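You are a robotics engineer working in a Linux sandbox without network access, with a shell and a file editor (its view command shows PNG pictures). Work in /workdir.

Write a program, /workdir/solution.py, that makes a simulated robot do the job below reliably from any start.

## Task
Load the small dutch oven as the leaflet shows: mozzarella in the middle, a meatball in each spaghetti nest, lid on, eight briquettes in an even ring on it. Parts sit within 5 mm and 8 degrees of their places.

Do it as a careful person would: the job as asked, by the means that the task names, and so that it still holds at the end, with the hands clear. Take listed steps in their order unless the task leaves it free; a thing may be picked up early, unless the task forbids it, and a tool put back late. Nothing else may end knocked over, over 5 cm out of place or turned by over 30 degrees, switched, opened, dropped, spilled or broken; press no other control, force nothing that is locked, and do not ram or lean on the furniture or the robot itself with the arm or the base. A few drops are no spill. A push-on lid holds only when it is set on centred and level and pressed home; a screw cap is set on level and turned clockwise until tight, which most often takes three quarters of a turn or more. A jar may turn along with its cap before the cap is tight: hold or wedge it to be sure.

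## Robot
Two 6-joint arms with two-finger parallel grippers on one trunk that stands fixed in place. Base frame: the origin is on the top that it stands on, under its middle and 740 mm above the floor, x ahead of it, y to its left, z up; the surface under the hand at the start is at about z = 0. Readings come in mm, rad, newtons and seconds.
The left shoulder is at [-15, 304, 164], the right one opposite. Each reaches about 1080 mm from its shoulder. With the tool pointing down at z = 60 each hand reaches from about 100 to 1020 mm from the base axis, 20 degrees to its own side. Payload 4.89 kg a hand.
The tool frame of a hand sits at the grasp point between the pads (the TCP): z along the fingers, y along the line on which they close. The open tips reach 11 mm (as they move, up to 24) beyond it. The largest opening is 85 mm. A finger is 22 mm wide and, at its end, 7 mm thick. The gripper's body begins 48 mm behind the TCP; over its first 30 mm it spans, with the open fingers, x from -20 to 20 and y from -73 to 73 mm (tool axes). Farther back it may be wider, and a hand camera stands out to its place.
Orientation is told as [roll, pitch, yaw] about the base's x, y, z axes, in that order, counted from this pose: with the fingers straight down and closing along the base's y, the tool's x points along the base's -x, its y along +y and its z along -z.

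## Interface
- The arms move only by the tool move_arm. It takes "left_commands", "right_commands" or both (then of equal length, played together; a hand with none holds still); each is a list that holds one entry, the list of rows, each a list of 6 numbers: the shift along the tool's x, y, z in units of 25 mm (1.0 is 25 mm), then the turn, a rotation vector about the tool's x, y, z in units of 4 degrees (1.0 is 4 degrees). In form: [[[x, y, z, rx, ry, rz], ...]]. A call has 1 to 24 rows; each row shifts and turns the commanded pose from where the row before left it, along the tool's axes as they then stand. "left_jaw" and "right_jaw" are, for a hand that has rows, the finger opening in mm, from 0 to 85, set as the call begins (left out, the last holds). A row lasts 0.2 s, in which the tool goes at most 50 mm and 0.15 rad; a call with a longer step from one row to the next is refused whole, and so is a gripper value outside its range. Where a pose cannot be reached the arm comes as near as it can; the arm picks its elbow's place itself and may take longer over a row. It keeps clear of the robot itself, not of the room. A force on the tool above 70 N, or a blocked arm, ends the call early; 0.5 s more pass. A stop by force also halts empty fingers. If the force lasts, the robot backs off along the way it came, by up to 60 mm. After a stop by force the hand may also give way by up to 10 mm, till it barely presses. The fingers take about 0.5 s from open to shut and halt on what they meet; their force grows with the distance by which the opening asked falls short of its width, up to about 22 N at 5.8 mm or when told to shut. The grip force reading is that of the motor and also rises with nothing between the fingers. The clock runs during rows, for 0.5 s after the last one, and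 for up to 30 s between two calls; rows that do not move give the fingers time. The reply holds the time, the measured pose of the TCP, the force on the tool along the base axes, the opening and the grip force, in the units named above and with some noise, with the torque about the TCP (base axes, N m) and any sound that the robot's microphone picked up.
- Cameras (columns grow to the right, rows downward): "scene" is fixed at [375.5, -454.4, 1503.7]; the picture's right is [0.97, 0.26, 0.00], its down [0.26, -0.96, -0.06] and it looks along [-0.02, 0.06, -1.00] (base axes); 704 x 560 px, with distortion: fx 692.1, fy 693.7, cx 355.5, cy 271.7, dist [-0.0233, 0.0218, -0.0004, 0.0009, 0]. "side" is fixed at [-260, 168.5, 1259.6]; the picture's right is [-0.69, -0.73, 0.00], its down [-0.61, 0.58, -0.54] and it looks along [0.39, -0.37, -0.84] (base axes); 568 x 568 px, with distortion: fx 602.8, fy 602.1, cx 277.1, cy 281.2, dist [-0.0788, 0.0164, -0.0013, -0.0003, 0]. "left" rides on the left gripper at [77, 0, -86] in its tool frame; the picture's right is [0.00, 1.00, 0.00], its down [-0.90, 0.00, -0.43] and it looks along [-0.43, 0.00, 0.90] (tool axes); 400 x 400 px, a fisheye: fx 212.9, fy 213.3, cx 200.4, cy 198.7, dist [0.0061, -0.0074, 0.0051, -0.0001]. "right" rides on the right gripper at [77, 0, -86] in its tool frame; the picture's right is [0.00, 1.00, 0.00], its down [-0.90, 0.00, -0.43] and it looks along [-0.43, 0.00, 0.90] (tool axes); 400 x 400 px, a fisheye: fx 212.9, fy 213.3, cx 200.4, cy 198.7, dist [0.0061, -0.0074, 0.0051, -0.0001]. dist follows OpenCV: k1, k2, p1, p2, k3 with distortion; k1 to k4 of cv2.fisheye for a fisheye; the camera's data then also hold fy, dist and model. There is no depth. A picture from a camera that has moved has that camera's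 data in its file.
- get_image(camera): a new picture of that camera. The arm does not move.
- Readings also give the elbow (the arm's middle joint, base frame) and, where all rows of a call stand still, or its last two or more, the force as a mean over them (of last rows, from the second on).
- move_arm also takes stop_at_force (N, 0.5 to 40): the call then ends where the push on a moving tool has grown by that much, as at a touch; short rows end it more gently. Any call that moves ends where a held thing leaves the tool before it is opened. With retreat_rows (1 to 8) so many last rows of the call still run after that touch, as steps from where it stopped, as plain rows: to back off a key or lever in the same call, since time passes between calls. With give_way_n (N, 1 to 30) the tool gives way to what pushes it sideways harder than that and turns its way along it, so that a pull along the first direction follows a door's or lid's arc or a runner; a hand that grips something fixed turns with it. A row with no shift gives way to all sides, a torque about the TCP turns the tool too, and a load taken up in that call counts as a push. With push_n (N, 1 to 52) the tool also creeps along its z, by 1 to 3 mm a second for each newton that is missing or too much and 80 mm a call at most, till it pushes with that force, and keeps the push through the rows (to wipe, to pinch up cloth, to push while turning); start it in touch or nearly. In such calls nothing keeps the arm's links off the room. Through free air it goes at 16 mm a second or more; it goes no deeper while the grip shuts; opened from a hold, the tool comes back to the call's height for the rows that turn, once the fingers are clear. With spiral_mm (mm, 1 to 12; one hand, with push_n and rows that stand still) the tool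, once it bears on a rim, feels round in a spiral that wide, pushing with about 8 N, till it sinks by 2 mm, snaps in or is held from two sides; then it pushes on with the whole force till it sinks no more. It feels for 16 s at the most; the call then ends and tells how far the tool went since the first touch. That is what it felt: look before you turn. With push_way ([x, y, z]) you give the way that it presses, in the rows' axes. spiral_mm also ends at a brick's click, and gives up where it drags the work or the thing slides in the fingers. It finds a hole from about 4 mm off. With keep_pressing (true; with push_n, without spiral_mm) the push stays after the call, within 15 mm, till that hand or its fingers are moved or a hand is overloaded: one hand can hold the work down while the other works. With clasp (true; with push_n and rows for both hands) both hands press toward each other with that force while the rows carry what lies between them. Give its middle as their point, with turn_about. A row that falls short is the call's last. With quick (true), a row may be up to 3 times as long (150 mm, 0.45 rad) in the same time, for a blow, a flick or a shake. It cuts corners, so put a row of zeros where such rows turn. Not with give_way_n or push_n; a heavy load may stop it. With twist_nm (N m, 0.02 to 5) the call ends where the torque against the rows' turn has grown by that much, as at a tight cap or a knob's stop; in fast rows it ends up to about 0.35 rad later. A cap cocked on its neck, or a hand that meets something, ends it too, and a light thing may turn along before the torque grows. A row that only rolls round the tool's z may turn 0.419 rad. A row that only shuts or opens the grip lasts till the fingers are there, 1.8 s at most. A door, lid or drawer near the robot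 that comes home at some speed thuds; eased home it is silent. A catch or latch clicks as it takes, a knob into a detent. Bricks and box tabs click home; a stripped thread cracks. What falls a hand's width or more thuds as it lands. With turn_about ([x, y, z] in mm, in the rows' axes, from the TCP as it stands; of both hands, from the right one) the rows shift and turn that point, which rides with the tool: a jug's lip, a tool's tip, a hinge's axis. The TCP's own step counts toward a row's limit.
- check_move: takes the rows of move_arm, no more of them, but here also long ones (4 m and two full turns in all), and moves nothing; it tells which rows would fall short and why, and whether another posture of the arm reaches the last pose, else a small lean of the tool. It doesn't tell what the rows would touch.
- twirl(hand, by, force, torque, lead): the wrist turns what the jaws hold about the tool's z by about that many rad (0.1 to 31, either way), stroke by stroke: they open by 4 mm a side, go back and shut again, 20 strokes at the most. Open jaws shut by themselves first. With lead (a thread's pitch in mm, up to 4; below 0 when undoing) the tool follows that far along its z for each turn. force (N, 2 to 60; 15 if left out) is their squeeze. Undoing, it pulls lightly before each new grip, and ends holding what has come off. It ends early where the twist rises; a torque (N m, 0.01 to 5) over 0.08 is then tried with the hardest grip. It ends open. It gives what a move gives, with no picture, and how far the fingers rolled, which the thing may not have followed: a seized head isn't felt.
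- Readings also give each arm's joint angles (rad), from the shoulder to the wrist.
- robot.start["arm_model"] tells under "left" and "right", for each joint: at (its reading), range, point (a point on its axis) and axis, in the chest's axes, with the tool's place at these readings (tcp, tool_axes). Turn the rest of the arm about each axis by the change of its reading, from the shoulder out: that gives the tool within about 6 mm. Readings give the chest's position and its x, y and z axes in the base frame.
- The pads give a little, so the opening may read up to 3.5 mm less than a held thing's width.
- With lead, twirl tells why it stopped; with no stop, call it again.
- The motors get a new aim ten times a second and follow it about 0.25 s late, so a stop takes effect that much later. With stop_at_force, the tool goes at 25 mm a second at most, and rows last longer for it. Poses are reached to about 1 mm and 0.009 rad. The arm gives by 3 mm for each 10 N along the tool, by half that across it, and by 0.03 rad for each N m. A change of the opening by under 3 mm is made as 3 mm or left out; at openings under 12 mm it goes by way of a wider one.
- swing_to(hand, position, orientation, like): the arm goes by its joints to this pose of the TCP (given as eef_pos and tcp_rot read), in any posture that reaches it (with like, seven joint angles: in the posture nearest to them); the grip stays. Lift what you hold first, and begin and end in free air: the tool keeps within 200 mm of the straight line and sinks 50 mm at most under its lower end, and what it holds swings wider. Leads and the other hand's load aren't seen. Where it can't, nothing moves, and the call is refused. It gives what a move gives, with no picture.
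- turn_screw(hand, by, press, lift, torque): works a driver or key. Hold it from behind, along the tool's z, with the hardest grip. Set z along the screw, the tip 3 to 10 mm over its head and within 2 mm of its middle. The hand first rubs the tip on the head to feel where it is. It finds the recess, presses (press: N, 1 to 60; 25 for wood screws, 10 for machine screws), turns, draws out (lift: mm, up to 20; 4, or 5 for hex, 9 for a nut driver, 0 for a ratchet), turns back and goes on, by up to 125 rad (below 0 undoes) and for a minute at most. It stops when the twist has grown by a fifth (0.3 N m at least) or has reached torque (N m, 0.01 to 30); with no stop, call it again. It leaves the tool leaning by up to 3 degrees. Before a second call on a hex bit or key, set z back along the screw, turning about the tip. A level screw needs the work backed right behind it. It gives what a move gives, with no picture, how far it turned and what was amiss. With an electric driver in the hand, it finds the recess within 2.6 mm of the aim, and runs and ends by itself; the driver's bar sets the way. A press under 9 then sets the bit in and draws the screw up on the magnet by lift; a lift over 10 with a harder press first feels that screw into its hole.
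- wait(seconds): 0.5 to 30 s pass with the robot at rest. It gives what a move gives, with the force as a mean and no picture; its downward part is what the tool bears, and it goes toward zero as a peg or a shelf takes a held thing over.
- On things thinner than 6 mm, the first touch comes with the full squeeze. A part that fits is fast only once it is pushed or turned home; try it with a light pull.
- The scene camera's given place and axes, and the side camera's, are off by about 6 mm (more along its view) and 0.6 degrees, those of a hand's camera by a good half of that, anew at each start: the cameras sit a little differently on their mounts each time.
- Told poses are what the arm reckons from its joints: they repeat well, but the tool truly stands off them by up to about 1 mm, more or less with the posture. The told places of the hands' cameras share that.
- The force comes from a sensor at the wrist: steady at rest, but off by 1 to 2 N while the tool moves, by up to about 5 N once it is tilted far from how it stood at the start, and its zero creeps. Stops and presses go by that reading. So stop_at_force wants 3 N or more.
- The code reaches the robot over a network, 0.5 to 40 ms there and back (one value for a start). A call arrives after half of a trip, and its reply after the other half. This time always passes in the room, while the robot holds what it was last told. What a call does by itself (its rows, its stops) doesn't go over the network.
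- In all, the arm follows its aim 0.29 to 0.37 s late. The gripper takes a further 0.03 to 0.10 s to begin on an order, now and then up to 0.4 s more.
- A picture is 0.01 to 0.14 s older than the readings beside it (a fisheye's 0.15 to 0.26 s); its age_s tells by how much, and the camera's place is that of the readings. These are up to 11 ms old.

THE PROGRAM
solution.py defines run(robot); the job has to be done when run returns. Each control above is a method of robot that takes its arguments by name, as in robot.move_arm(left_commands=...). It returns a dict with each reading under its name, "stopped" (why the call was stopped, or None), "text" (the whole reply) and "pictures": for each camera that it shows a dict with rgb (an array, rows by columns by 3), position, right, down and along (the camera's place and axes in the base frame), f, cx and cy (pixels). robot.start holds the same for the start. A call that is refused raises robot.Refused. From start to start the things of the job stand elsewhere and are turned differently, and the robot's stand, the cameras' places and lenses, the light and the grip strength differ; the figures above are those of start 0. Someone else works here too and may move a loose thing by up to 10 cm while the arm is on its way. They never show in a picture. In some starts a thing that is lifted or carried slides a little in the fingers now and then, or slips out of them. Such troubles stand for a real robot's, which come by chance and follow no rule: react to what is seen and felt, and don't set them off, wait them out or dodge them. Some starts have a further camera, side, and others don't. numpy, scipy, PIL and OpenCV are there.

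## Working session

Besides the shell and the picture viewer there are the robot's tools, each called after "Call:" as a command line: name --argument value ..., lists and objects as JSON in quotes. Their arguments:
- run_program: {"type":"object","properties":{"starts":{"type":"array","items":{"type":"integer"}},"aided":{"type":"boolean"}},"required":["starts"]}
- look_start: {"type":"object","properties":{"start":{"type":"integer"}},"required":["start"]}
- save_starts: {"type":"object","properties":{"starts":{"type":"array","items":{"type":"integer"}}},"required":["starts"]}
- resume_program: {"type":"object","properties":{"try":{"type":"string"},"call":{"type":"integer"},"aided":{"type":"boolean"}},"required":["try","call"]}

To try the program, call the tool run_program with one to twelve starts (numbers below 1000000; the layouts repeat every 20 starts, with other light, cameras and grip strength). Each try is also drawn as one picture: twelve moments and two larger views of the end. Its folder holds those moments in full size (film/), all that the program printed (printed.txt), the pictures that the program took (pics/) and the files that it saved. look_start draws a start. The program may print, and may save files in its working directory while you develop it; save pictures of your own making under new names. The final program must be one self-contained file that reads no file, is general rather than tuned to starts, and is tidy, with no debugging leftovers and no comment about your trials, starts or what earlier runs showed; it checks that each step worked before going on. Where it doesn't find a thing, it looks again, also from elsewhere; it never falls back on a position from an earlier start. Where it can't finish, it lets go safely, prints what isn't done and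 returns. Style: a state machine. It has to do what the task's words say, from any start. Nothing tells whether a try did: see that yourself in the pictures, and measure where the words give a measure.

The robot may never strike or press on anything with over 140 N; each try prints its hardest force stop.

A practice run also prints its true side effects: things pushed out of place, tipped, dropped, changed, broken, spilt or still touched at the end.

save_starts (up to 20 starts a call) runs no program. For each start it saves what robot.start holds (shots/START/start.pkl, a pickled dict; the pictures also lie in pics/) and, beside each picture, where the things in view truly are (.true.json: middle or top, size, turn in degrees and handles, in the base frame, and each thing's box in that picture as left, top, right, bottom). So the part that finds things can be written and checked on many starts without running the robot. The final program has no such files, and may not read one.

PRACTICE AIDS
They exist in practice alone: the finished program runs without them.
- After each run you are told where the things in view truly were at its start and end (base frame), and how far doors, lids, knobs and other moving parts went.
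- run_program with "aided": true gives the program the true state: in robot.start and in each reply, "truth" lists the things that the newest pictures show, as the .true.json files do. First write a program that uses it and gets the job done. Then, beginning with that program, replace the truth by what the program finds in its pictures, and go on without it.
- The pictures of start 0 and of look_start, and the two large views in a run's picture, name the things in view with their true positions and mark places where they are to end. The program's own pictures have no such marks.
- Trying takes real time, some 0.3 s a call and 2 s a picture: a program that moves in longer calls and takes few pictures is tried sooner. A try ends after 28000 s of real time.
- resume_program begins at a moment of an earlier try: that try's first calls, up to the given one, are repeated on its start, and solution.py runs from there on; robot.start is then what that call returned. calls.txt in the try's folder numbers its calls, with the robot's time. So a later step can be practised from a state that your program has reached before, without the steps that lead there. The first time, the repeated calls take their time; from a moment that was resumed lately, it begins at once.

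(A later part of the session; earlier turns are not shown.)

```bash
cd /workdir/dev; wc -l p_*.py; cat p_head.py p_kit.py p_move.py
```

```text
   94 p_arm.py
   40 p_dbg.py
  339 p_find.py
   69 p_head.py
  498 p_job.py
   85 p_kit.py
  256 p_move.py
  110 p_room.py
  133 p_view.py
 1624 total
"""Loads the small dutch oven: mozzarella, nests, meatballs, lid and a ring of briquettes.

Lengths are in mm and angles in rad, in the robot's base frame. A pose is
[x, y, z, yaw, lean]: the jaws always close level, and the wrist leans towards the yaw.
"""
import math
from collections import Counter
from dataclasses import dataclass, field, replace
from enum import Enum, auto
from functools import cached_property
from itertools import islice

import cv2
import numpy as np
from scipy import ndimage
from scipy.optimize import least_squares
from scipy.spatial.transform import Rotation

DEG = math.pi / 180
UP = np.array([0.0, 0.0, 1.0])
TOOL_DOWN = np.diag([-1.0, 1.0, -1.0])
CAMERA_IN_TOOL = np.array([77.0, 0.0, -86.0])

# Sizes of the kit. The lid's heights count from its underside.
RIM_RADIUS, RIM_Z, SAUCE_RADIUS, SAUCE_Z, EAR_REACH, EAR_Z = 103.8, 104.1, 87.8, 33.4, 128.0, 95.0
LID_RADIUS, LID_FACE, LID_EDGE, LID_TOP, LID_SEAT = 107.0, 11.2, 22.5, 51.0, 99.0
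BAR_LENGTH, BAR_WIDTH = 50.0, 13.0
PAGE_WIDTH, PAGE_HEIGHT, PAGE_LEAN = 420.0, 297.0, 30 * DEG
TRAY_Z, NEST_FLOOR = 4.0, 11.5

# The leaflet's plan.
NEST_RING, BRIQUETTE_RING = 52.3, 71.3


def wrap(angle, period=2 * math.pi):
    return (angle + period / 2) % period - period / 2


def heading(angle):
    """Level unit vector(s) at an angle about the base's z."""
    return np.stack([np.cos(angle), np.sin(angle), np.zeros_like(angle, float)], -1)


def length(vectors):
    return np.sqrt(np.sum(np.square(vectors), -1))


def apart(points, others):
    """Distance in plan."""
    return length(np.asarray(points)[..., :2] - np.asarray(others)[..., :2])


def at_height(point, z):
    return np.array([point[0], point[1], z], float)


def tool_axes(poses):
    """The tool's x, y and z as the columns of a matrix."""
    ahead, lean = heading(poses[..., 3]), poses[..., 4, None]
    return np.stack([UP * np.sin(lean) - ahead * np.cos(lean),
                     heading(poses[..., 3] + math.pi / 2),
                     -UP * np.cos(lean) - ahead * np.sin(lean)], -1)


def tip_reach(opening):
    """How far the finger tips reach beyond the TCP."""
    return 24.3 - 57.15 * (1 - math.sqrt(1 - ((opening / 2 - 5.7) / 57.15) ** 2))


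# ---------------------------------------------------------------- the kit

@dataclass(frozen=True)
class Grip:
    """One way to take a thing, with the openings to come with, to ask for and to let go with."""
    turns: tuple  # yaws of the hand against the thing's
    width: float
    opened: float
    shut: float
    released: float


@dataclass(frozen=True)
class Kind:
    name: str
    radius: float
    height: float
    grip_z: float         # the pads hold it this far above its underside ...
    bite: float           # ... and the tips reach this far past that point
    grips: tuple
    profile: tuple = ()   # (radius, z) of the edges that can make its outline
    colour: tuple = None  # red less green and green less blue, where it has a colour
    period: float = 0.0   # it looks the same after this turn; 0 if it is round


def rounded(radius, height, power):
    """The profile of a body that bulges like a ball (power 2) or a pillow."""
    return tuple((radius * (1 - abs(share) ** power) ** (1 / power), height * (1 + share) / 2)
                 for share in np.linspace(-0.9, 0.9, 19))


def grips(turns, width, shut):
    """The grips for a small part: one with room to spare, and one for tight places."""
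    return Grip(turns, width, width + 10, shut, width + 4.5), Grip(turns, width, width + 5, shut, width + 4)


ANY_TURN = tuple(np.arange(0, 360, 15) * DEG)
SQUARE_TURNS = tuple(np.arange(0, 360, 90) * DEG)
MOZZARELLA = Kind("mozzarella", 18, 22, 16, 6, grips(ANY_TURN, 36, 33.8), ((16.6, 2), (17.5, 5), (17.5, 19)))
NEST = Kind("nest", 27, 26, 18, 7, grips(ANY_TURN, 53, 47), ((25.4, 2.5), (26.5, 13), (24.8, 23.5)), (0.077, 0.129))
MEATBALL = Kind("meatball", 14.5, 27, 13.5, 2.5, grips(ANY_TURN, 29, 25), rounded(14.5, 24, 2), (0.13, 0.066))
BRIQUETTE = Kind("briquette", 22, 26, 13, 4, grips(SQUARE_TURNS, 40.5, 35), rounded(21.2, 24, 2.6), period=math.pi / 2)
LID = Kind("lid", LID_RADIUS, LID_TOP, 45, 16, (Grip(SQUARE_TURNS[::2], BAR_WIDTH, 34, 0, 30),
                                                Grip(SQUARE_TURNS[1::2], BAR_LENGTH, 68, 0, 64)), period=math.pi)
FOOD = (MOZZARELLA, NEST, MEATBALL)


@dataclass(eq=False)
class Spot:
    """Where a thing stands or is to stand: the middle of its underside, and its turn."""
    place: np.ndarray
    yaw: float = 0.0
    kind: Kind = None
    brim: float = 0.0  # the finger tips have to stay above this
    axis: np.ndarray = field(default_factory=UP.copy)
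    match: float = 1.0  # the share of its outline that showed in the picture

    @property
    def tilt(self):
        return math.acos(np.clip(self.axis[2], -1, 1))

    @property
    def overturned(self):
        return self.axis[2] < 0

    @property
    def middle(self):
        return self.place + UP * self.kind.height / 2


def grip_poses(spot, grip, turns, leans):
    """Poses that hold a thing on a spot, for all pairs of turn and lean."""
    poses = np.zeros((len(turns), len(leans), 5))
    poses[..., 3], poses[..., 4] = spot.yaw + np.array(turns)[:, None], leans
    poses[..., :3] = (spot.place + UP * spot.kind.grip_z
                      - tool_axes(poses)[..., 2] * (tip_reach(grip.width) - spot.kind.bite))
    lowest = poses[..., 2] - tip_reach(grip.width) * np.cos(leans) - 11 * abs(np.sin(leans))
    poses[..., 2] += np.maximum(spot.brim - lowest, 0)
    return poses


def raised(poses, height):
    return poses + np.array([0, 0, height, 0, 0])


# ---------------------------------------------------------------- moving an arm

class Snag(Exception):
    """A step didn't go as it should."""


LEANS = np.array([0, 7, -7, 14, -14, 21, -21, 28, -28, 35, 42, 49]) * DEG
WAY_UP = (0, 15, 35, 60, 85, 115)
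HOVER = 35.0             # a hand stops this far above a place, to look and then to feel its way down
SIGHT_ANGLE = 13 * DEG   # between the tool's z and the line of sight to what is looked at


class Arm:
    """One arm: weighs poses, finds ways between them, moves and takes pictures."""

    def __init__(self, robot, side, room):
        self.robot, self.side, self.room = robot, side, room
        start = robot.start
        shoulder = np.array(start["arm_model"][side]["point"][0]) @ np.array(start["chest axes"])
        self.chain = Chain(shoulder + start["chest position"])
        self.other = None    # the other arm
        self.mount = None    # the camera's correction, once it is measured
        self.load = None     # the kind of thing that is in the hand
        self.looks = []      # what it has looked at since its last grip, and at which yaw
        self.dice = np.random.default_rng(0)
        self.read(start)
        self.rest = self.pose

    def read(self, reply):
        self.axes = Rotation.from_euler("xyz", reply[self.side + "_tcp_rot"]).as_matrix() @ TOOL_DOWN
        self.pose = np.r_[reply[self.side + "_eef_pos"], math.atan2(-self.axes[0, 1], self.axes[1, 1]),
                          math.atan2(self.axes[2, 0], -self.axes[2, 2])]
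        self.opening = float(np.clip(reply[self.side + "_gripper_width"], 0, 85))
        self.squeeze = reply[self.side + "_grasp_force"]
        self.force = np.array(reply[self.side + "_contact_force"])

    # ------------------------------------------------------------ planning

    def gaps(self, poses, opening, load, other_pose):
        """For each pose the arm's ease, its links' gap to the room, and the balls of the hand and of its load."""
        tool = hand_balls(opening)
        links, hand, ease = self.chain.posture(poses, tool, load_balls(load))
        hand, carried = hand[:, :len(tool)], hand[:, len(tool):]
        other = np.concatenate(self.other.chain.posture(other_pose[None], hand_balls(85)[:10], load_balls(None))[:2], 1)
        between = gap_between(np.concatenate([links, hand[:, :10], carried], 1), other) - 20
        return np.minimum(ease, between), self.room.gap(links[:, 3:]) - 6, hand, carried

    def swivel_range(self):
        """The swivels that the shoulder's drum, which sticks out sideways, can get to past the oven."""
        swivels = np.arange(-160, 161) * DEG
        drum = self.chain.shoulder + DRUM_OFFSET * heading(swivels + self.chain.sign * math.pi / 2)
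        free = self.room.gap(np.c_[drum, np.full(len(drum), DRUM_RADIUS)][:, None]) > 6
        stretches, _ = ndimage.label(free)
        own = stretches == stretches[np.argmin(abs(swivels - self.chain.to_polar(self.pose)[0]) + 9 * ~free)]
        return swivels[own].min(), swivels[own].max()

    def cost(self, poses, opening, heights=(0,), taken=None, load=None):
        """How awkward each pose is, and the way up from it; infinite if it can't be had."""
        flat = poses.reshape(-1, 5)
        swivel, (least, most) = self.chain.to_polar(flat)[:, 0], self.swivel_range()
        cost = np.where((swivel < least) | (swivel > most), np.inf, 0.0)
        for height in heights:
            open_ = np.isfinite(cost)
            if open_.any():
                ease, links, hand, _ = self.gaps(raised(flat[open_], height), opening, load, self.other.rest)
                gap = self.room.free(hand, taken)
                tight = np.exp(-np.maximum([ease / 20, links / 12, gap / 3], -1)).T @ [2, 3, 3]
                worse = np.where(np.min([ease, links, gap + 2], 0) < 0, np.inf, tight + self.room.overhang(hand) / 120)
                cost[open_] = np.maximum(cost[open_], worse)
        return cost.reshape(poses.shape[:-1])

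    def travel(self, poses):
        """A small cost for the turn of the wrist that it takes to get to each pose."""
        return abs(self.chain.to_polar(poses)[..., 3] - self.chain.to_polar(self.pose)[3]) / 8

    def steps(self, begin, end, stride):
        """Poses, a row apart, on the way between two that is straight in polar terms."""
        begin, end = self.chain.to_polar(begin), self.chain.to_polar(end)
        change = np.diff(self.chain.from_polar(np.linspace(begin, end, 21)), axis=0) * 20
        rows = max(length(change[:, :3]).max() / stride, length(change[:, 3:]).max() / 0.125,
                   abs(end[0] - begin[0]) / 0.09)
        pace = np.r_[0.5, np.ones(max(math.ceil(rows) - 1, 0)), 0.5]
        return self.chain.from_polar(begin + (end - begin) * (np.cumsum(pace) / pace.sum())[:, None])

    def detours(self, goal, count):
        """The corners of ways to a pose, shortest first: up, across and down at several levels,
        then a number of ways across through poses that are drawn at random."""
        levels = sorted({max(level, min(self.pose[2], goal[2])) for level in (0, 90, 130, 170, 210, 260, 330, 420)})
        ends = np.array([[raised(pose, max(level - pose[2], 0)) for pose in (self.pose, goal)] for level in levels])
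        yield from ([self.pose, *pair, goal] for pair in ends)
        least, most = self.swivel_range()
        ends = self.chain.to_polar(ends[self.dice.integers(len(ends), size=count)])
        drawn = self.dice.uniform([least, 250, 200, -2.8, -0.3], [most, 700, 620, 2.8, 0.8], (count, 2, 5))
        vias = np.choose(self.dice.integers(3, size=drawn.shape), [ends[:, :1], ends[:, 1:], drawn])
        ways = np.concatenate([ends[:, :1], vias, ends[:, 1:]], 1)
        lengths = length(np.diff(ways, axis=1) * [500, 1, 1, 150, 150]).sum(1) + ways[:, 0, 2] + ways[:, -1, 2]
        yield from ([self.pose, *self.chain.from_polar(way), goal] for way in ways[np.argsort(lengths)])

    def routes(self, goal, taken, count):
        """The rows' poses of the ways to a pose that clear the room. They keep a wider margin
        away from their ends, and may lead out of a tight place but not further into it."""
        for corners in self.detours(goal, count):
            path = np.concatenate([self.pose[None]] + [self.steps(begin, end, 30 if self.load else 42) for begin, end
                                                       in zip(corners, corners[1:]) if length(end - begin) > 1e-6])
            aside = np.min([apart(path, end) + 150 * length(wrap(path[:, 3:] - end[3:])) for end in (self.pose, goal)], 0)
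            ease, links, *balls = self.gaps(path, self.opening, self.load, self.other.pose)
            slack = np.array([ease, links, self.room.free(np.concatenate(balls, 1), taken) - np.minimum(aside - 3, 15)])
            if np.all(slack >= np.minimum(np.maximum.accumulate(slack, 1), 0) - 1):
                yield path

    # ------------------------------------------------------------ moving

    def rows(self, poses):
        """Rows for move_arm that lead through poses from the measured one."""
        places, axes = np.vstack([self.pose[:3], poses[:, :3]]), np.concatenate([self.axes[None], tool_axes(poses)])
        shifts = np.einsum("nij,ni->nj", axes[:-1], np.diff(places, axis=0))
        turns = Rotation.from_matrix(np.einsum("nij,nik->njk", axes[:-1], axes[1:])).as_rotvec()
        return np.c_[shifts / 25, turns / (4 * DEG)].tolist()

    def send(self, rows, **options):
        """Plays rows. True if they ended at a touch that was asked for."""
        for first in range(0, len(rows), 24):
            reply = self.robot.move_arm(**{self.side + "_commands": [rows[first:first + 24]]}, **options)
            self.read(reply)
            stopped = reply["stopped"] or ""
            if "left the tool" in stopped:
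                self.load = None
            if "as was asked" in stopped:
                return True
            if stopped or "out of reach" in reply["text"]:
                raise Snag(stopped or "the arm fell short of a pose")
        return False

    def reachable(self, path):
        sparse = path[np.unique(np.linspace(0, len(path) - 1, 24).round().astype(int))]
        try:
            return "short" not in self.robot.check_move(**{self.side + "_commands": [self.rows(sparse)]})["text"]
        except self.robot.Refused:
            return True

    def go(self, poses, costs, hover=0.0, taken=None):
        """Goes to, or hovers over, the best of the poses to which there is a way; gives its index."""
        poses, costs = poses.reshape(-1, 5), (costs + self.travel(poses)).ravel()
        best = np.argsort(costs)[:min(8, np.isfinite(costs).sum())]
        for index, count in [(index, 0) for index in best] + [(index, 400) for index in best[:3]]:
            for path in islice(self.routes(raised(poses[index], hover), taken, count), 12 if count else 2):
                if self.reachable(np.vstack([path, poses[index]])):
                    self.send(self.rows(np.vstack([path[1:], path[-1], path[-1]])))
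                    return index
        raise Snag("there is no free way for the " + self.side + " arm")

    def slide(self, pose, stride, touch=None):
        """Goes straight to a near pose. True if it ended early at a touch of that many newtons."""
        change = np.r_[pose[:3] - self.pose[:3], wrap(pose[3:] - self.pose[3:])]
        count = max(math.ceil(length(change[:3]) / stride), math.ceil(length(change[3:]) / 0.03), 1)
        poses = self.pose + change * np.minimum(np.arange(1, count + 2) / count, 1)[:, None]
        return self.send(self.rows(poses), **({"stop_at_force": touch} if touch else {}))

    def rise(self, height):
        self.slide(raised(self.pose, height), 10)

    def clear_off(self):
        """Rises clear of small parts, and of the oven's rim if that is near."""
        near = apart(self.pose, self.room.oven.place) < RIM_RADIUS + 70
        height = max(min(HOVER + 10, 250 - self.pose[2]), (RIM_Z + 55) * near - self.pose[2])
        if height > 0:
            self.rise(height)

    def jaws(self, opening):
        self.send([[0.0] * 6] * 4, **{self.side + "_jaw": float(opening)})

    def holds(self, grip):
        return self.squeeze > 0.7 and abs(self.opening - grip.width) < 5

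    def park(self):
        if length(self.pose[:3] - self.rest[:3]) > 15:
            self.choose_rest()
            self.go(self.rest, np.zeros(()))

    def choose_rest(self):
        """A high pose, swung as far to the arm's own side as the oven lets it."""
        least, most = self.swivel_range()
        swivel = np.clip(-60 * DEG * self.chain.sign, least + 8 * DEG, most - 8 * DEG)
        self.rest = self.chain.from_polar(np.array([swivel, 340, 510, 0, 0]))

    # ------------------------------------------------------------ looking

    def view(self):
        picture = self.robot.get_image(camera=self.side)["pictures"][self.side]
        return View(picture, self.opening, np.zeros(6) if self.mount is None else self.mount)

    def lookouts(self, point, distance):
        """Poses that show a point from about a distance, with their costs. Nearly above it is best,
        and a side from which it has just been seen is avoided."""
        yaws, slants, farther = np.meshgrid(ANY_TURN, np.array([0, -13, 12, -26, 24, 36, 48]) * DEG, [1, 1.2, 1.5])
        poses = np.zeros((*yaws.shape, 5))
        poses[..., 3], poses[..., 4] = yaws, SIGHT_ANGLE + slants
        sight = distance * farther[..., None] * [-math.sin(SIGHT_ANGLE), 0, math.cos(SIGHT_ANGLE)]
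        poses[..., :3] = point - np.einsum("...ij,...j->...i", tool_axes(poses), CAMERA_IN_TOOL + sight)
        costs = self.cost(poses, self.opening, load=self.load) + (slants / (14 * DEG)) ** 2 + 6 * (farther - 1)
        for seen, yaw in self.looks:
            costs += (apart(seen, point) < 30) * 3 * np.exp(-(wrap(yaws - yaw) / (60 * DEG)) ** 2)
        return poses, costs

    def look_at(self, point, distance):
        self.go(*self.lookouts(point, distance))
        self.looks.append((point, self.pose[3]))
        return self.view()

    def best_grip(self, thing, goal):
        """The best grip for a thing: the cost of its poses, with the best way to put it on the goal."""
        options = []
        for rank, grip in enumerate(thing.kind.grips):
            takes, puts = (grip_poses(spot, grip, grip.turns, LEANS) for spot in (thing, goal))
            cost = self.cost(takes, grip.opened, WAY_UP, thing, thing.kind) + (LEANS / (25 * DEG)) ** 2 + rank
            useful = np.isfinite(cost).any(0)
            cost[:, useful] += self.cost(puts[:, useful], grip.released, WAY_UP, thing, thing.kind).min(0)
            options.append((cost, takes, grip))
        return min(options, key=lambda option: option[0].min())

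    def sweeps(self, nest, grip):
        """Pairs of poses, a quarter turn apart, that hold a nest by its middle, with their costs."""
        poses = np.zeros((len(ANY_TURN), 3, 7, 5))
        poses[..., 3] = np.array(ANY_TURN)[:, None, None]
        poses[..., 4] = (np.array([[45], [55], [65]]) - np.linspace(0, 90, 7)) * DEG
        poses[..., :3] = nest.middle + 1.5 * UP - tool_axes(poses)[..., 2] * (tip_reach(grip.width) - 3)
        ends = poses[:, :, ::6]
        return ends.reshape(-1, 2, 5), np.maximum(self.cost(ends, grip.opened, WAY_UP, nest).max(2),
                                                  self.cost(poses, grip.released, (10, 30), nest).max(2)).ravel()

    def best_drag(self, lid, goal):
        """The best way to pull the lid towards the leaflet by its rim: a cost that includes
        the grip afterwards, the pose of the shut fingers inside the rim, and the shift."""
        options, home = [(np.inf, None, None)], lid.place
        others = replace(self.room, things=[thing for thing in self.room.things if thing is not lid])
        rim = np.c_[AROUND[::3] * (LID_RADIUS - 8), np.full(len(AROUND[::3]), 8)]
        for way in ANY_TURN:
            poses = np.zeros((5, 4, 5))
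            poses[..., 3], poses[..., 4] = way + np.arange(-60, 61, 30)[:, None] * DEG, np.array([0, 14, 25, 35]) * DEG
            poses[..., :3] = home + heading(way) * (LID_RINGS[0].radius - 21) - tool_axes(poses)[..., 2] * tip_reach(0)
            poses[..., 2] += LID_FACE + 3 + 11 * np.sin(poses[..., 4])
            cost = self.cost(poses, 0, WAY_UP) + (poses[..., 4] / (35 * DEG)) ** 2
            for shift in heading(way) * np.arange(35, 180, 35)[:, None]:
                lid.place = home + shift
                lifted = rim + np.c_[lid.place + UP * np.array([[24], [60], [95]]), np.zeros(3)][:, None]
                if (np.isinf(cost).all() or others.gap(lifted).min() < 10
                        or apart(lid.place, self.chain.shoulder) < LID_RADIUS + 90
                        or apart(lid.place, others.leaflet.place) > apart(home, others.leaflet.place)):
                    break
                cost = np.maximum(cost, self.cost(poses + np.r_[shift, 0, 0], 0, WAY_UP))
                options.append((cost.min() / 3 + length(shift) / 150 + self.best_grip(lid, goal)[0].min(),
                                poses[np.unravel_index(cost.argmin(), cost.shape)], shift))
            lid.place = home
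        return min(options, key=lambda option: option[0])
```

```bash
cd /workdir/dev; cat p_job.py
```

```text
# ---------------------------------------------------------------- the job

class State(Enum):
    SURVEY = auto()    # find the oven and the leaflet
    MEASURE = auto()   # measure the oven's place and turn, and the mount of the hand's camera
    INSPECT = auto()   # look at the oven and take up the first step that isn't done
    SEARCH = auto()    # look round for the thing that the step needs
    APPROACH = auto()  # choose the thing and the arm, and look closely
    DRAG = auto()      # pull the lid to where its handle can be taken
    TURN = auto()      # roll a nest that lies upside down back on to its foot
    PICK = auto()
    PLACE = auto()
    RECOVER = auto()   # get clear after a snag
    FINISH = auto()
    END = auto()


PLAN = ([(MOZZARELLA, 0, 0)]
        + [(kind, NEST_RING, turn * DEG) for kind in (NEST, MEATBALL) for turn in (0, 120, 240)]
        + [(LID, 0, 90 * DEG)]
        + [(BRIQUETTE, BRIQUETTE_RING, turn * DEG) for turn in (225, 180, 270, 135, 315, 90, 0, 45)])
LID_STEP = 7
MOST_TRIES, MOST_SNAGS, MOST_STATES = 9, 30, 400
TIGHT, LOOSE = (3.0, 6 * DEG), (4.5, 7.5 * DEG)  # how far off a part may seem, at first and later
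AWKWARD = 5                                      # the cost of a grip above which the lid is dragged first


class Job:
    def __init__(self, robot):
        self.robot, self.room = robot, Room()
        self.arm, other = (Arm(robot, side, self.room) for side in ("right", "left"))
        self.arm.other, other.other = other, self.arm
        self.done = set()        # the steps of the plan that were seen to be done
        self.tries = Counter()
        self.snags = 0
        self.step = None
        self.goal = None         # where the thing of the present step is to go
        self.sure = False        # whether the oven has been measured since the last grip
        self.thing = None
        self.close_view = None
        self.mottling = Mottling()
        self.lost_oven = False
        self.turn_known_at = None  # where the oven stood when its turn was measured
        self.held = None         # the grip and the lean, while the thing is in the hand
        self.vacated = []        # spots from which things were taken
        self.troubles = []       # arms and places at which a grip has failed
        self.hints = []          # places at which a thing was lost

    def run(self):
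        state, count = State.SURVEY, 0
        while state is not State.END:
            count += 1
            if count > MOST_STATES or self.snags > MOST_SNAGS:
                state = State.FINISH
            try:
                state = getattr(self, state.name.lower())()
            except (Snag, self.robot.Refused) as snag:
                print(f"{state.name.lower()}: {snag}")
                self.snags += 1
                state = {State.SURVEY: State.FINISH, State.FINISH: State.END}.get(state, State.RECOVER)

    # ------------------------------------------------------------ states

    def survey(self):
        room, arms = self.room, (self.arm, self.arm.other)
        pictures = self.robot.start["pictures"]
        hands = [View(pictures[arm.side], arm.opening) for arm in arms]
        for _ in range(4):
            place = find_oven(hands + [View(pictures[name]) for name in ("scene", "side") if name in pictures])
            if place is not None:
                hands.sort(key=lambda view: apart(view.place, place))
                room.leaflet = find_leaflet(hands[0], place) or find_leaflet(hands[1], place)
            if room.leaflet:
                break
            for arm in arms:
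                arm.rise(70)
            hands, pictures = [arm.view() for arm in arms], self.robot.get_image(camera="scene")["pictures"]
        else:
            raise Snag("the oven and the leaflet don't show")
        fit = fit_rings(hands[:1], OVEN_RINGS, place)
        room.oven = Spot(fit[0] if fit else place)
        room.ground = [[*room.oven.place[:2], 130]] + [[*arm.chain.shoulder[:2], 150] for arm in arms]
        for arm in arms:
            arm.choose_rest()
        return State.MEASURE

    def measure(self):
        room, views = self.room, []
        if not self.held:
            self.use(self.arm_to_see(room.oven.place + UP * RIM_Z, 190))
        arm, self.sure = self.arm, False
        calibrate = arm.mount is None
        for distance, aside in ((340, 0), (190, 0), (250, 70), (250, -70)) if calibrate else ((300, 0), (215, 0)):
            views.append(arm.look_at(room.oven.place + [0, aside, (self.level() + RIM_Z) / 2], distance))
            fit = self.fit_oven(views, room.oven.place, calibrate)
            if fit is None and self.spot_oven(views[-1]):
                return State.INSPECT
            if fit is None:
                raise Snag("the oven isn't where it was")
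            self.move_oven(fit[0], room.oven.yaw)
        if self.turn_known_at is None or apart(self.turn_known_at, fit[0]) > 4:
            self.move_oven(fit[0], room.oven.yaw + self.oven_turn(views))
            self.turn_known_at = fit[0]
        self.sure, self.lost_oven = True, False
        if calibrate:
            arm.mount = fit[2]
            for view in views:
                self.scan(view, room.oven.place, 480, renew=False)
        return State.PLACE if self.held else State.INSPECT

    def inspect(self):
        room = self.room
        self.use(self.arm_to_see(room.oven.place + UP * RIM_Z, 190))
        if self.arm.mount is None or (self.lost_oven and not self.lid_astray()):
            return State.MEASURE
        view = self.arm.look_at(room.oven.place + UP * self.level(), 215)
        if self.lid_astray():
            if not any(self.see_lid(view, place) for place in [room.lid().place, *spot_lids(view, room.lid().place, 130)]):
                room.things.remove(room.lid())
                raise Snag("the lid isn't on the oven")
        elif fit := self.sight_oven(view):
            self.move_oven(fit[0], room.oven.yaw)
        else:
            return State.MEASURE
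        self.scan(view, room.oven.place, RIM_RADIUS)
        checked = {LID_STEP, None}
        while (step := self.open_step()) not in checked and self.tries[step]:
            checked.add(step)
            goal = self.goal_of(step)
            self.scan(self.arm.look_at(goal.middle, 175), goal.place, 45)
        return self.take_up(step)

    def search(self):
        room, kind, visited = self.room, self.goal.kind, []
        kin = [thing.place for thing in room.things if thing.kind in FOOD and kind in FOOD and not room.on_oven(thing)]
        round_oven = [room.oven.place + [x, y, 0] for y in (250, -250, 0, 480, -480) for x in (-120, 120)]
        for distance in (330, 230):
            for point in self.hints[::-1] + kin + round_oven:
                if any(apart(point, place) < 90 and distance == far for place, far in visited):
                    continue
                visited.append((point, distance))
                try:
                    self.arm = self.arm_to_see(at_height(point, 0), distance)
                    self.arm.other.park()
                    self.scan(self.arm.look_at(at_height(point, 0), distance), point, distance)
                except Snag as snag:
                    print(f"search: {snag}")
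                if self.spares():
                    return State.APPROACH
        print(f"No {kind.name} is to be found.")
        return State.FINISH

    def approach(self):
        room = self.room
        if not self.spares():
            return State.SEARCH
        arm, thing = self.choose(self.spares())
        self.use(arm)
        if arm.mount is None:
            return State.MEASURE
        self.close_view = arm.look_at(thing.middle, 230 if thing.kind is LID else 180)
        self.scan(self.close_view, thing.place, 130)
        self.thing = room.nearest(thing.kind, thing.place, 15)
        if self.thing is None:
            self.hints.append(thing.place)
            return State.APPROACH
        for other in room.things:
            if (other.kind is thing.kind is BRIQUETTE and not room.on_oven(other)
                    and apart(other.place, thing.place) < 80 and room.shows(self.close_view, other)):
                self.mottling.learn(self.close_view, other)
        if self.thing.overturned and room.on_oven(self.thing):
            self.goal = self.free_spot(NEST)
        elif self.thing.overturned:
            return State.TURN
        elif thing.kind is LID and not room.covered() and arm.best_grip(self.thing, self.goal)[0].min() > AWKWARD:
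            return State.DRAG
        return State.PICK

    def drag(self):
        arm, lid = self.arm, self.thing
        cost, pose, shift = arm.best_drag(lid, self.goal)
        if cost >= arm.best_grip(lid, self.goal)[0].min():
            return State.PICK
        arm.jaws(0)
        arm.go(pose, np.zeros(()), HOVER)
        if arm.slide(pose, 5, touch=6):
            raise Snag("the fingers met something on their way to the lid's rim")
        slack = shift / length(shift) * 6
        arm.slide(pose + np.r_[shift + slack, 0, 0], 8)
        lid.place = lid.place + shift
        arm.slide(pose + np.r_[shift, 0, 0], 4)
        arm.clear_off()
        arm.jaws(85)
        return State.APPROACH

    def turn(self):
        arm, nest, grip = self.arm, self.thing, NEST.grips[0]
        self.tries[self.step] += 1
        self.troubles.append((arm, nest.place))
        sweeps, costs = arm.sweeps(nest, grip)
        arm.jaws(grip.opened)
        first, last = sweeps[arm.go(sweeps[:, 0], costs, HOVER, nest)]
        on_edge = NEST.radius - NEST.height / 2
        for before, after in ((0, on_edge), (on_edge, 0)):
            if arm.slide(raised(first, before), 2.5, touch=6):
                raise Snag("the fingers met something on their way to the nest")
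            arm.jaws(grip.shut)
            if not arm.holds(grip):
                raise Snag("the fingers missed the nest")
            arm.slide(raised(first, 30), 5)
            arm.slide(raised(last, 30), 5)
            arm.slide(raised(last, after - 1), 1.5, touch=4)
            arm.jaws(grip.released)
        self.let_go(grip.opened)
        return State.APPROACH

    def pick(self):
        arm, thing = self.arm, self.thing
        self.tries[self.step] += 1
        self.troubles.append((arm, thing.place))
        cost, takes, grip = arm.best_grip(thing, self.goal)
        arm.jaws(grip.opened)
        turn, lean = np.unravel_index(arm.go(takes, cost, HOVER, thing), cost.shape)
        self.confirm(thing, arm.view())
        pose = grip_poses(thing, grip, grip.turns, LEANS)[turn, lean]
        if arm.slide(raised(pose, 22), 5, touch=5) or arm.slide(pose, 2.5, touch=5):
            raise Snag(f"the fingers met something on their way to the {thing.kind.name}")
        arm.jaws(grip.shut)
        if not arm.holds(grip):
            raise Snag(f"the fingers missed the {thing.kind.name}")
        self.troubles.pop()
        self.room.things.remove(thing)
        if not self.room.on_oven(thing):
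            self.vacated.append(replace(thing))
        self.held, self.sure, arm.load, arm.looks = (grip, LEANS[lean]), False, thing.kind, []
        arm.rise(HOVER)
        return State.PLACE

    def place(self):
        arm, goal, (grip, lean) = self.arm, self.goal, self.held
        hover = max(RIM_Z + 25 - goal.place[2], 50) if self.room.on_oven(goal) else HOVER
        puts = grip_poses(goal, grip, grip.turns, np.array([lean]))[:, 0]
        pose = puts[arm.go(puts, arm.cost(puts, grip.released, WAY_UP, load=goal.kind), hover)]
        view = arm.view()
        if not arm.holds(grip):
            raise Snag(f"the {goal.kind.name} is no longer in the hand")
        if self.room.on_oven(goal):
            if goal.kind is LID:
                lid = fit_lid([view], goal.place + UP * hover)
                if self.tries[self.step] < 4 and not (lid and apart(lid.place, goal.place) < 5.5 and lid.tilt < 5 * DEG):
                    raise Snag("the lid has shifted in the fingers")
            elif not (self.sure or self.sight_oven(view)):
                return State.MEASURE
        if not arm.slide(raised(pose, 12), 5, touch=6):
            arm.slide(raised(pose, -3 if goal.kind is LID else -0.5), 1, touch=9 if goal.kind is LID else 3.5)
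        if arm.pose[2] - pose[2] > 12 and self.room.on_oven(goal):
            raise Snag(f"the {goal.kind.name} met something above its place")
        self.let_go(grip.released)
        self.room.add(replace(goal))
        return State.INSPECT

    def recover(self):
        arm = self.arm
        arm.read(self.robot.wait(seconds=0.5))
        if arm.load and arm.holds(self.held[0]):
            arm.clear_off()
            self.goal = self.free_spot(arm.load)
            return State.PLACE
        lost, place = self.held, at_height(arm.pose, 0)
        if lost or arm.opening < 80:
            self.let_go(min(arm.opening + 5, 85))
        if lost:
            self.hints.append(place)
            self.scan(arm.look_at(place, 330), place, 330)
        return State.INSPECT

    def finish(self):
        arm = self.arm
        missing = Counter(kind.name for step, (kind, _, _) in enumerate(PLAN) if step not in self.done)
        print("Not done: " + ", ".join(f"{count} x {name}" for name, count in missing.items()) if missing
              else "The oven is loaded.")
        if arm.load:
            arm.slide(raised(arm.pose, -arm.pose[2]), 2.5, touch=4)
            self.let_go(self.held[0].released)
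        if self.room.oven:
            arm.park()
        return State.END

    # ------------------------------------------------------------ deciding

    def goal_of(self, step):
        (kind, radius, turn), oven = PLAN[step], self.room.oven
        if kind is LID:
            return Spot(oven.place + UP * LID_SEAT, oven.yaw + turn, LID)
        middle = (oven.place + self.room.lid().place) / 2 if kind is BRIQUETTE and self.room.covered() else oven.place
        place = middle + heading(oven.yaw + turn) * radius
        nest = kind is MEATBALL and self.room.nearest(NEST, place, 12)
        return self.room.stand(kind, nest.place if nest else place, oven.yaw + turn)

    def thing_on(self, step):
        """The thing that sits as a step wants it, if there is one."""
        goal = self.goal_of(step)
        settled = step in self.done or self.tries[step] > 2 or goal.kind in (MEATBALL, LID)
        reach, turn = LOOSE if settled else TIGHT
        thing = self.room.nearest(goal.kind, goal.place, reach)
        if (thing and abs(thing.place[2] - goal.place[2]) < 2 and thing.tilt < turn
                and not (goal.kind.period and abs(wrap(thing.yaw - goal.yaw, goal.kind.period)) > turn)):
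            return thing
        return None

    def open_step(self):
        """Notes which steps are done, and gives the first that isn't."""
        hidden = self.done & set(range(LID_STEP)) if self.room.covered() else set()
        self.done = hidden | {step for step in range(len(PLAN)) if self.thing_on(step)}
        return min(set(range(len(PLAN))) - self.done, default=None)

    def take_up(self, step):
        """Sets the goal: the step's own, or a free spot for what is in its way."""
        room, self.step = self.room, step
        if step is None or self.tries[step] >= MOST_TRIES:
            return State.FINISH
        self.goal = self.goal_of(step)
        in_the_way = [room.lid()] if room.covered() and step <= LID_STEP else [
            thing for thing in self.strays() if thing.kind is not self.goal.kind
            and apart(thing.place, self.goal.place) < thing.kind.radius + self.goal.kind.radius + 8]
        if in_the_way:
            self.goal = self.free_spot(in_the_way[0].kind)
        return State.APPROACH

    def strays(self):
        """The things in or on the oven that don't sit as they should."""
        placed = [self.thing_on(step) for step in self.done]
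        return [thing for thing in self.room.things if self.room.on_oven(thing) and thing not in placed
                and not (self.room.covered() and thing.place[2] < RIM_Z / 2)]

    def spares(self):
        """The things that could be taken to the goal; one that lies astray in the oven comes first."""
        strays = [thing for thing in self.strays() if thing.kind is self.goal.kind]
        if strays or not self.room.on_oven(self.goal):
            return sorted(strays, key=lambda thing: apart(thing.place, self.goal.place))[:1]
        return [thing for thing in self.room.things if thing.kind is self.goal.kind and not self.room.on_oven(thing)]

    def free_spot(self, kind):
        """A spot off the oven where a thing can be put down."""
        for spot in self.vacated:
            if spot.kind is kind and all(apart(spot.place, thing.place) > kind.radius + thing.kind.radius
                                         for thing in self.room.things if not self.room.on_oven(thing)):
                return replace(spot, axis=UP)
        raise Snag(f"there is no free spot for the {kind.name}")

    def effort(self, arm, thing):
        """The cost of an arm's best way to deal with a thing."""
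        if thing.overturned and not self.room.on_oven(thing):
            return arm.sweeps(thing, NEST.grips[0])[1].min() + 3
        cost = arm.best_grip(thing, self.goal)[0].min()
        if thing.kind is LID and cost > AWKWARD and not self.room.covered():
            return min(cost, arm.best_drag(thing, self.goal)[0])
        return cost

    def choose(self, things):
        """The arm and the thing that make the easiest grip."""
        options = []
        for arm in (self.arm, self.arm.other):
            for thing in sorted(things, key=lambda thing: apart(thing.place, self.goal.place)):
                cost = min(self.effort(arm, thing), 30) + 2 * (arm is not self.arm)
                cost += 3 * sum(by is arm and apart(place, thing.place) < 15 for by, place in self.troubles)
                if cost < 2.5:
                    return arm, thing
                options.append((cost, arm, thing))
        return min(options, key=lambda option: option[0])[1:]

    def arm_to_see(self, point, distance):
        for arm in (self.arm, self.arm.other):
            if np.isfinite(arm.lookouts(point, distance)[1]).any():
                return arm
        raise Snag("neither hand can look there")

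    # ------------------------------------------------------------ acting

    def use(self, arm):
        self.arm = arm
        arm.other.park()

    def let_go(self, opening):
        self.held = self.arm.load = None
        self.arm.jaws(opening)
        self.arm.clear_off()
        self.arm.jaws(85)

    # ------------------------------------------------------------ seeing

    def level(self):
        """The height of what shows from above in the middle of the oven."""
        return LID_SEAT + LID_FACE if self.room.covered() else SAUCE_Z

    def fit_oven(self, views, rough, calibrate=False):
        """Fits the oven's rim and sauce, or the lid once that is on."""
        if LID_STEP not in self.done:
            return fit_rings(views, OVEN_RINGS, at_height(rough, 0), calibrate=calibrate)
        seat = self.room.lid().place - self.room.oven.place
        fit = fit_rings(views, LID_RINGS, at_height(rough, 0) + seat, calibrate=calibrate)
        return fit and (fit[0] - seat, *fit[1:])

    def confirm(self, thing, view):
        """Refines a thing's place, and its height, with a second view."""
        if thing.kind is LID:
            seen = fit_lid([self.close_view, view], thing.place)
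        elif thing.kind is BRIQUETTE and self.room.on_oven(thing):
            seen = thing
        else:
            seen = fit_part([self.close_view, view], thing)
        if seen is None or apart(seen.place, thing.place) > (10 if seen.tilt and thing.kind is LID else 4):
            raise Snag(f"the {thing.kind.name} isn't where it was")
        thing.place = seen.place

    def sight_oven(self, view):
        """The oven's fit in a view, if it shows where it was."""
        fit = self.fit_oven([view], self.room.oven.place)
        return fit if fit and apart(fit[0], self.room.oven.place) < 3 else None

    def oven_turn(self, views):
        """How far the oven has turned: by its ears or, where the lid hides them, by the lid's handle."""
        oven, lid = self.room.oven, self.room.lid()
        if self.room.covered():
            return wrap(find_bar(views, lid.place, np.eye(3)) - lid.yaw, math.pi)
        return wrap(find_ears(views, oven.place) - oven.yaw, math.pi)

    def move_oven(self, place, yaw):
        """Notes where the oven stands; what is in it, and a goal on it, go along."""
        room, oven = self.room, self.room.oven
        turn = Rotation.from_rotvec(UP * (yaw - oven.yaw))
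        for spot in room.things + ([self.goal] if self.goal else []):
            if room.on_oven(spot):
                spot.place, spot.yaw = at_height(place, 0) + turn.apply(spot.place - oven.place), spot.yaw + yaw - oven.yaw
        oven.place, oven.yaw = at_height(place, 0), yaw
        room.ground[0][:2] = place[:2]

    def spot_oven(self, view):
        """Notes the rough place at which a view shows the oven. True if, instead, it shows the
        lid lying astray on it."""
        room, self.lost_oven = self.room, True
        lids = spot_lids(view, room.oven.place + UP * LID_SEAT, 130)
        for guess in lids if LID_STEP in self.done else [find_oven([view])]:
            if guess is not None and (fit := self.fit_oven([view], guess, self.arm.mount is None)):
                self.move_oven(fit[0], room.oven.yaw)
                return False
        return not (room.lid() or self.held) and any(self.see_lid(view, place) for place in lids)

    def lid_astray(self):
        return self.room.covered() and LID_STEP not in self.done

    def see_lid(self, view, rough):
        lid = fit_lid([view], rough)
        if lid:
            self.room.things = [thing for thing in self.room.things if thing.kind is not LID]
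            self.room.add(lid)
        return lid

    def find_parts(self, view, kind, centre, reach):
        """The parts of a kind that a view shows within reach of a place: on the table, in the oven or on its lid."""
        room, found = self.room, []
        if kind is BRIQUETTE and room.covered():
            found = [room.stand(kind, spot.place, spot.yaw)
                     for spot in self.mottling.find(view, room.lid().place + UP * LID_FACE, 88)
                     if apart(spot.place, centre) < reach]
        for level in [TRAY_Z] * (reach > RIM_RADIUS) + [SAUCE_Z] * (kind in FOOD and not room.covered()):
            for rough in spot_parts(view, kind, at_height(centre, level), reach):
                rough = room.stand(kind, rough.place, rough.yaw)
                spot = abs(rough.place[2] - level) < 15 and fit_part([view], rough)
                if (spot and not room.hides(view.place, spot.middle)
                        and all(apart(spot.place, other.place) > 1.5 * kind.radius for other in found)):
                    found.append(spot)
        return found

    def scan(self, view, centre, reach, renew=True):
        """Notes the things that a view shows within reach of a place. To renew is to trust
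        the view more than what was known."""
        room = self.room
        if not room.covered() and (renew or not room.lid()):
            lids = [place for place in spot_lids(view, at_height(centre, 0), reach)
                    if apart(place, room.oven.place) > SAUCE_RADIUS + LID_RADIUS - 10 and not room.hides(view.place, place)]
            if not any(self.see_lid(view, place) for place in lids) and (lid := room.nearest(LID, centre, reach / 2)):
                room.things.remove(lid)
        for kind in (*FOOD, BRIQUETTE):
            found = self.find_parts(view, kind, centre, reach)
            for thing in [thing for thing in room.things if thing.kind is kind]:
                again = [spot for spot in found if apart(spot.place, thing.place) < 1.5 * kind.radius]
                gone = apart(thing.place, centre) < reach - 10 and room.shows(view, thing)
                if renew and (again or gone):
                    room.things.remove(thing)
                else:
                    found = [spot for spot in found if spot not in again]
            for spot in found:
                room.add(spot)


def run(robot):
    Job(robot).run()
```

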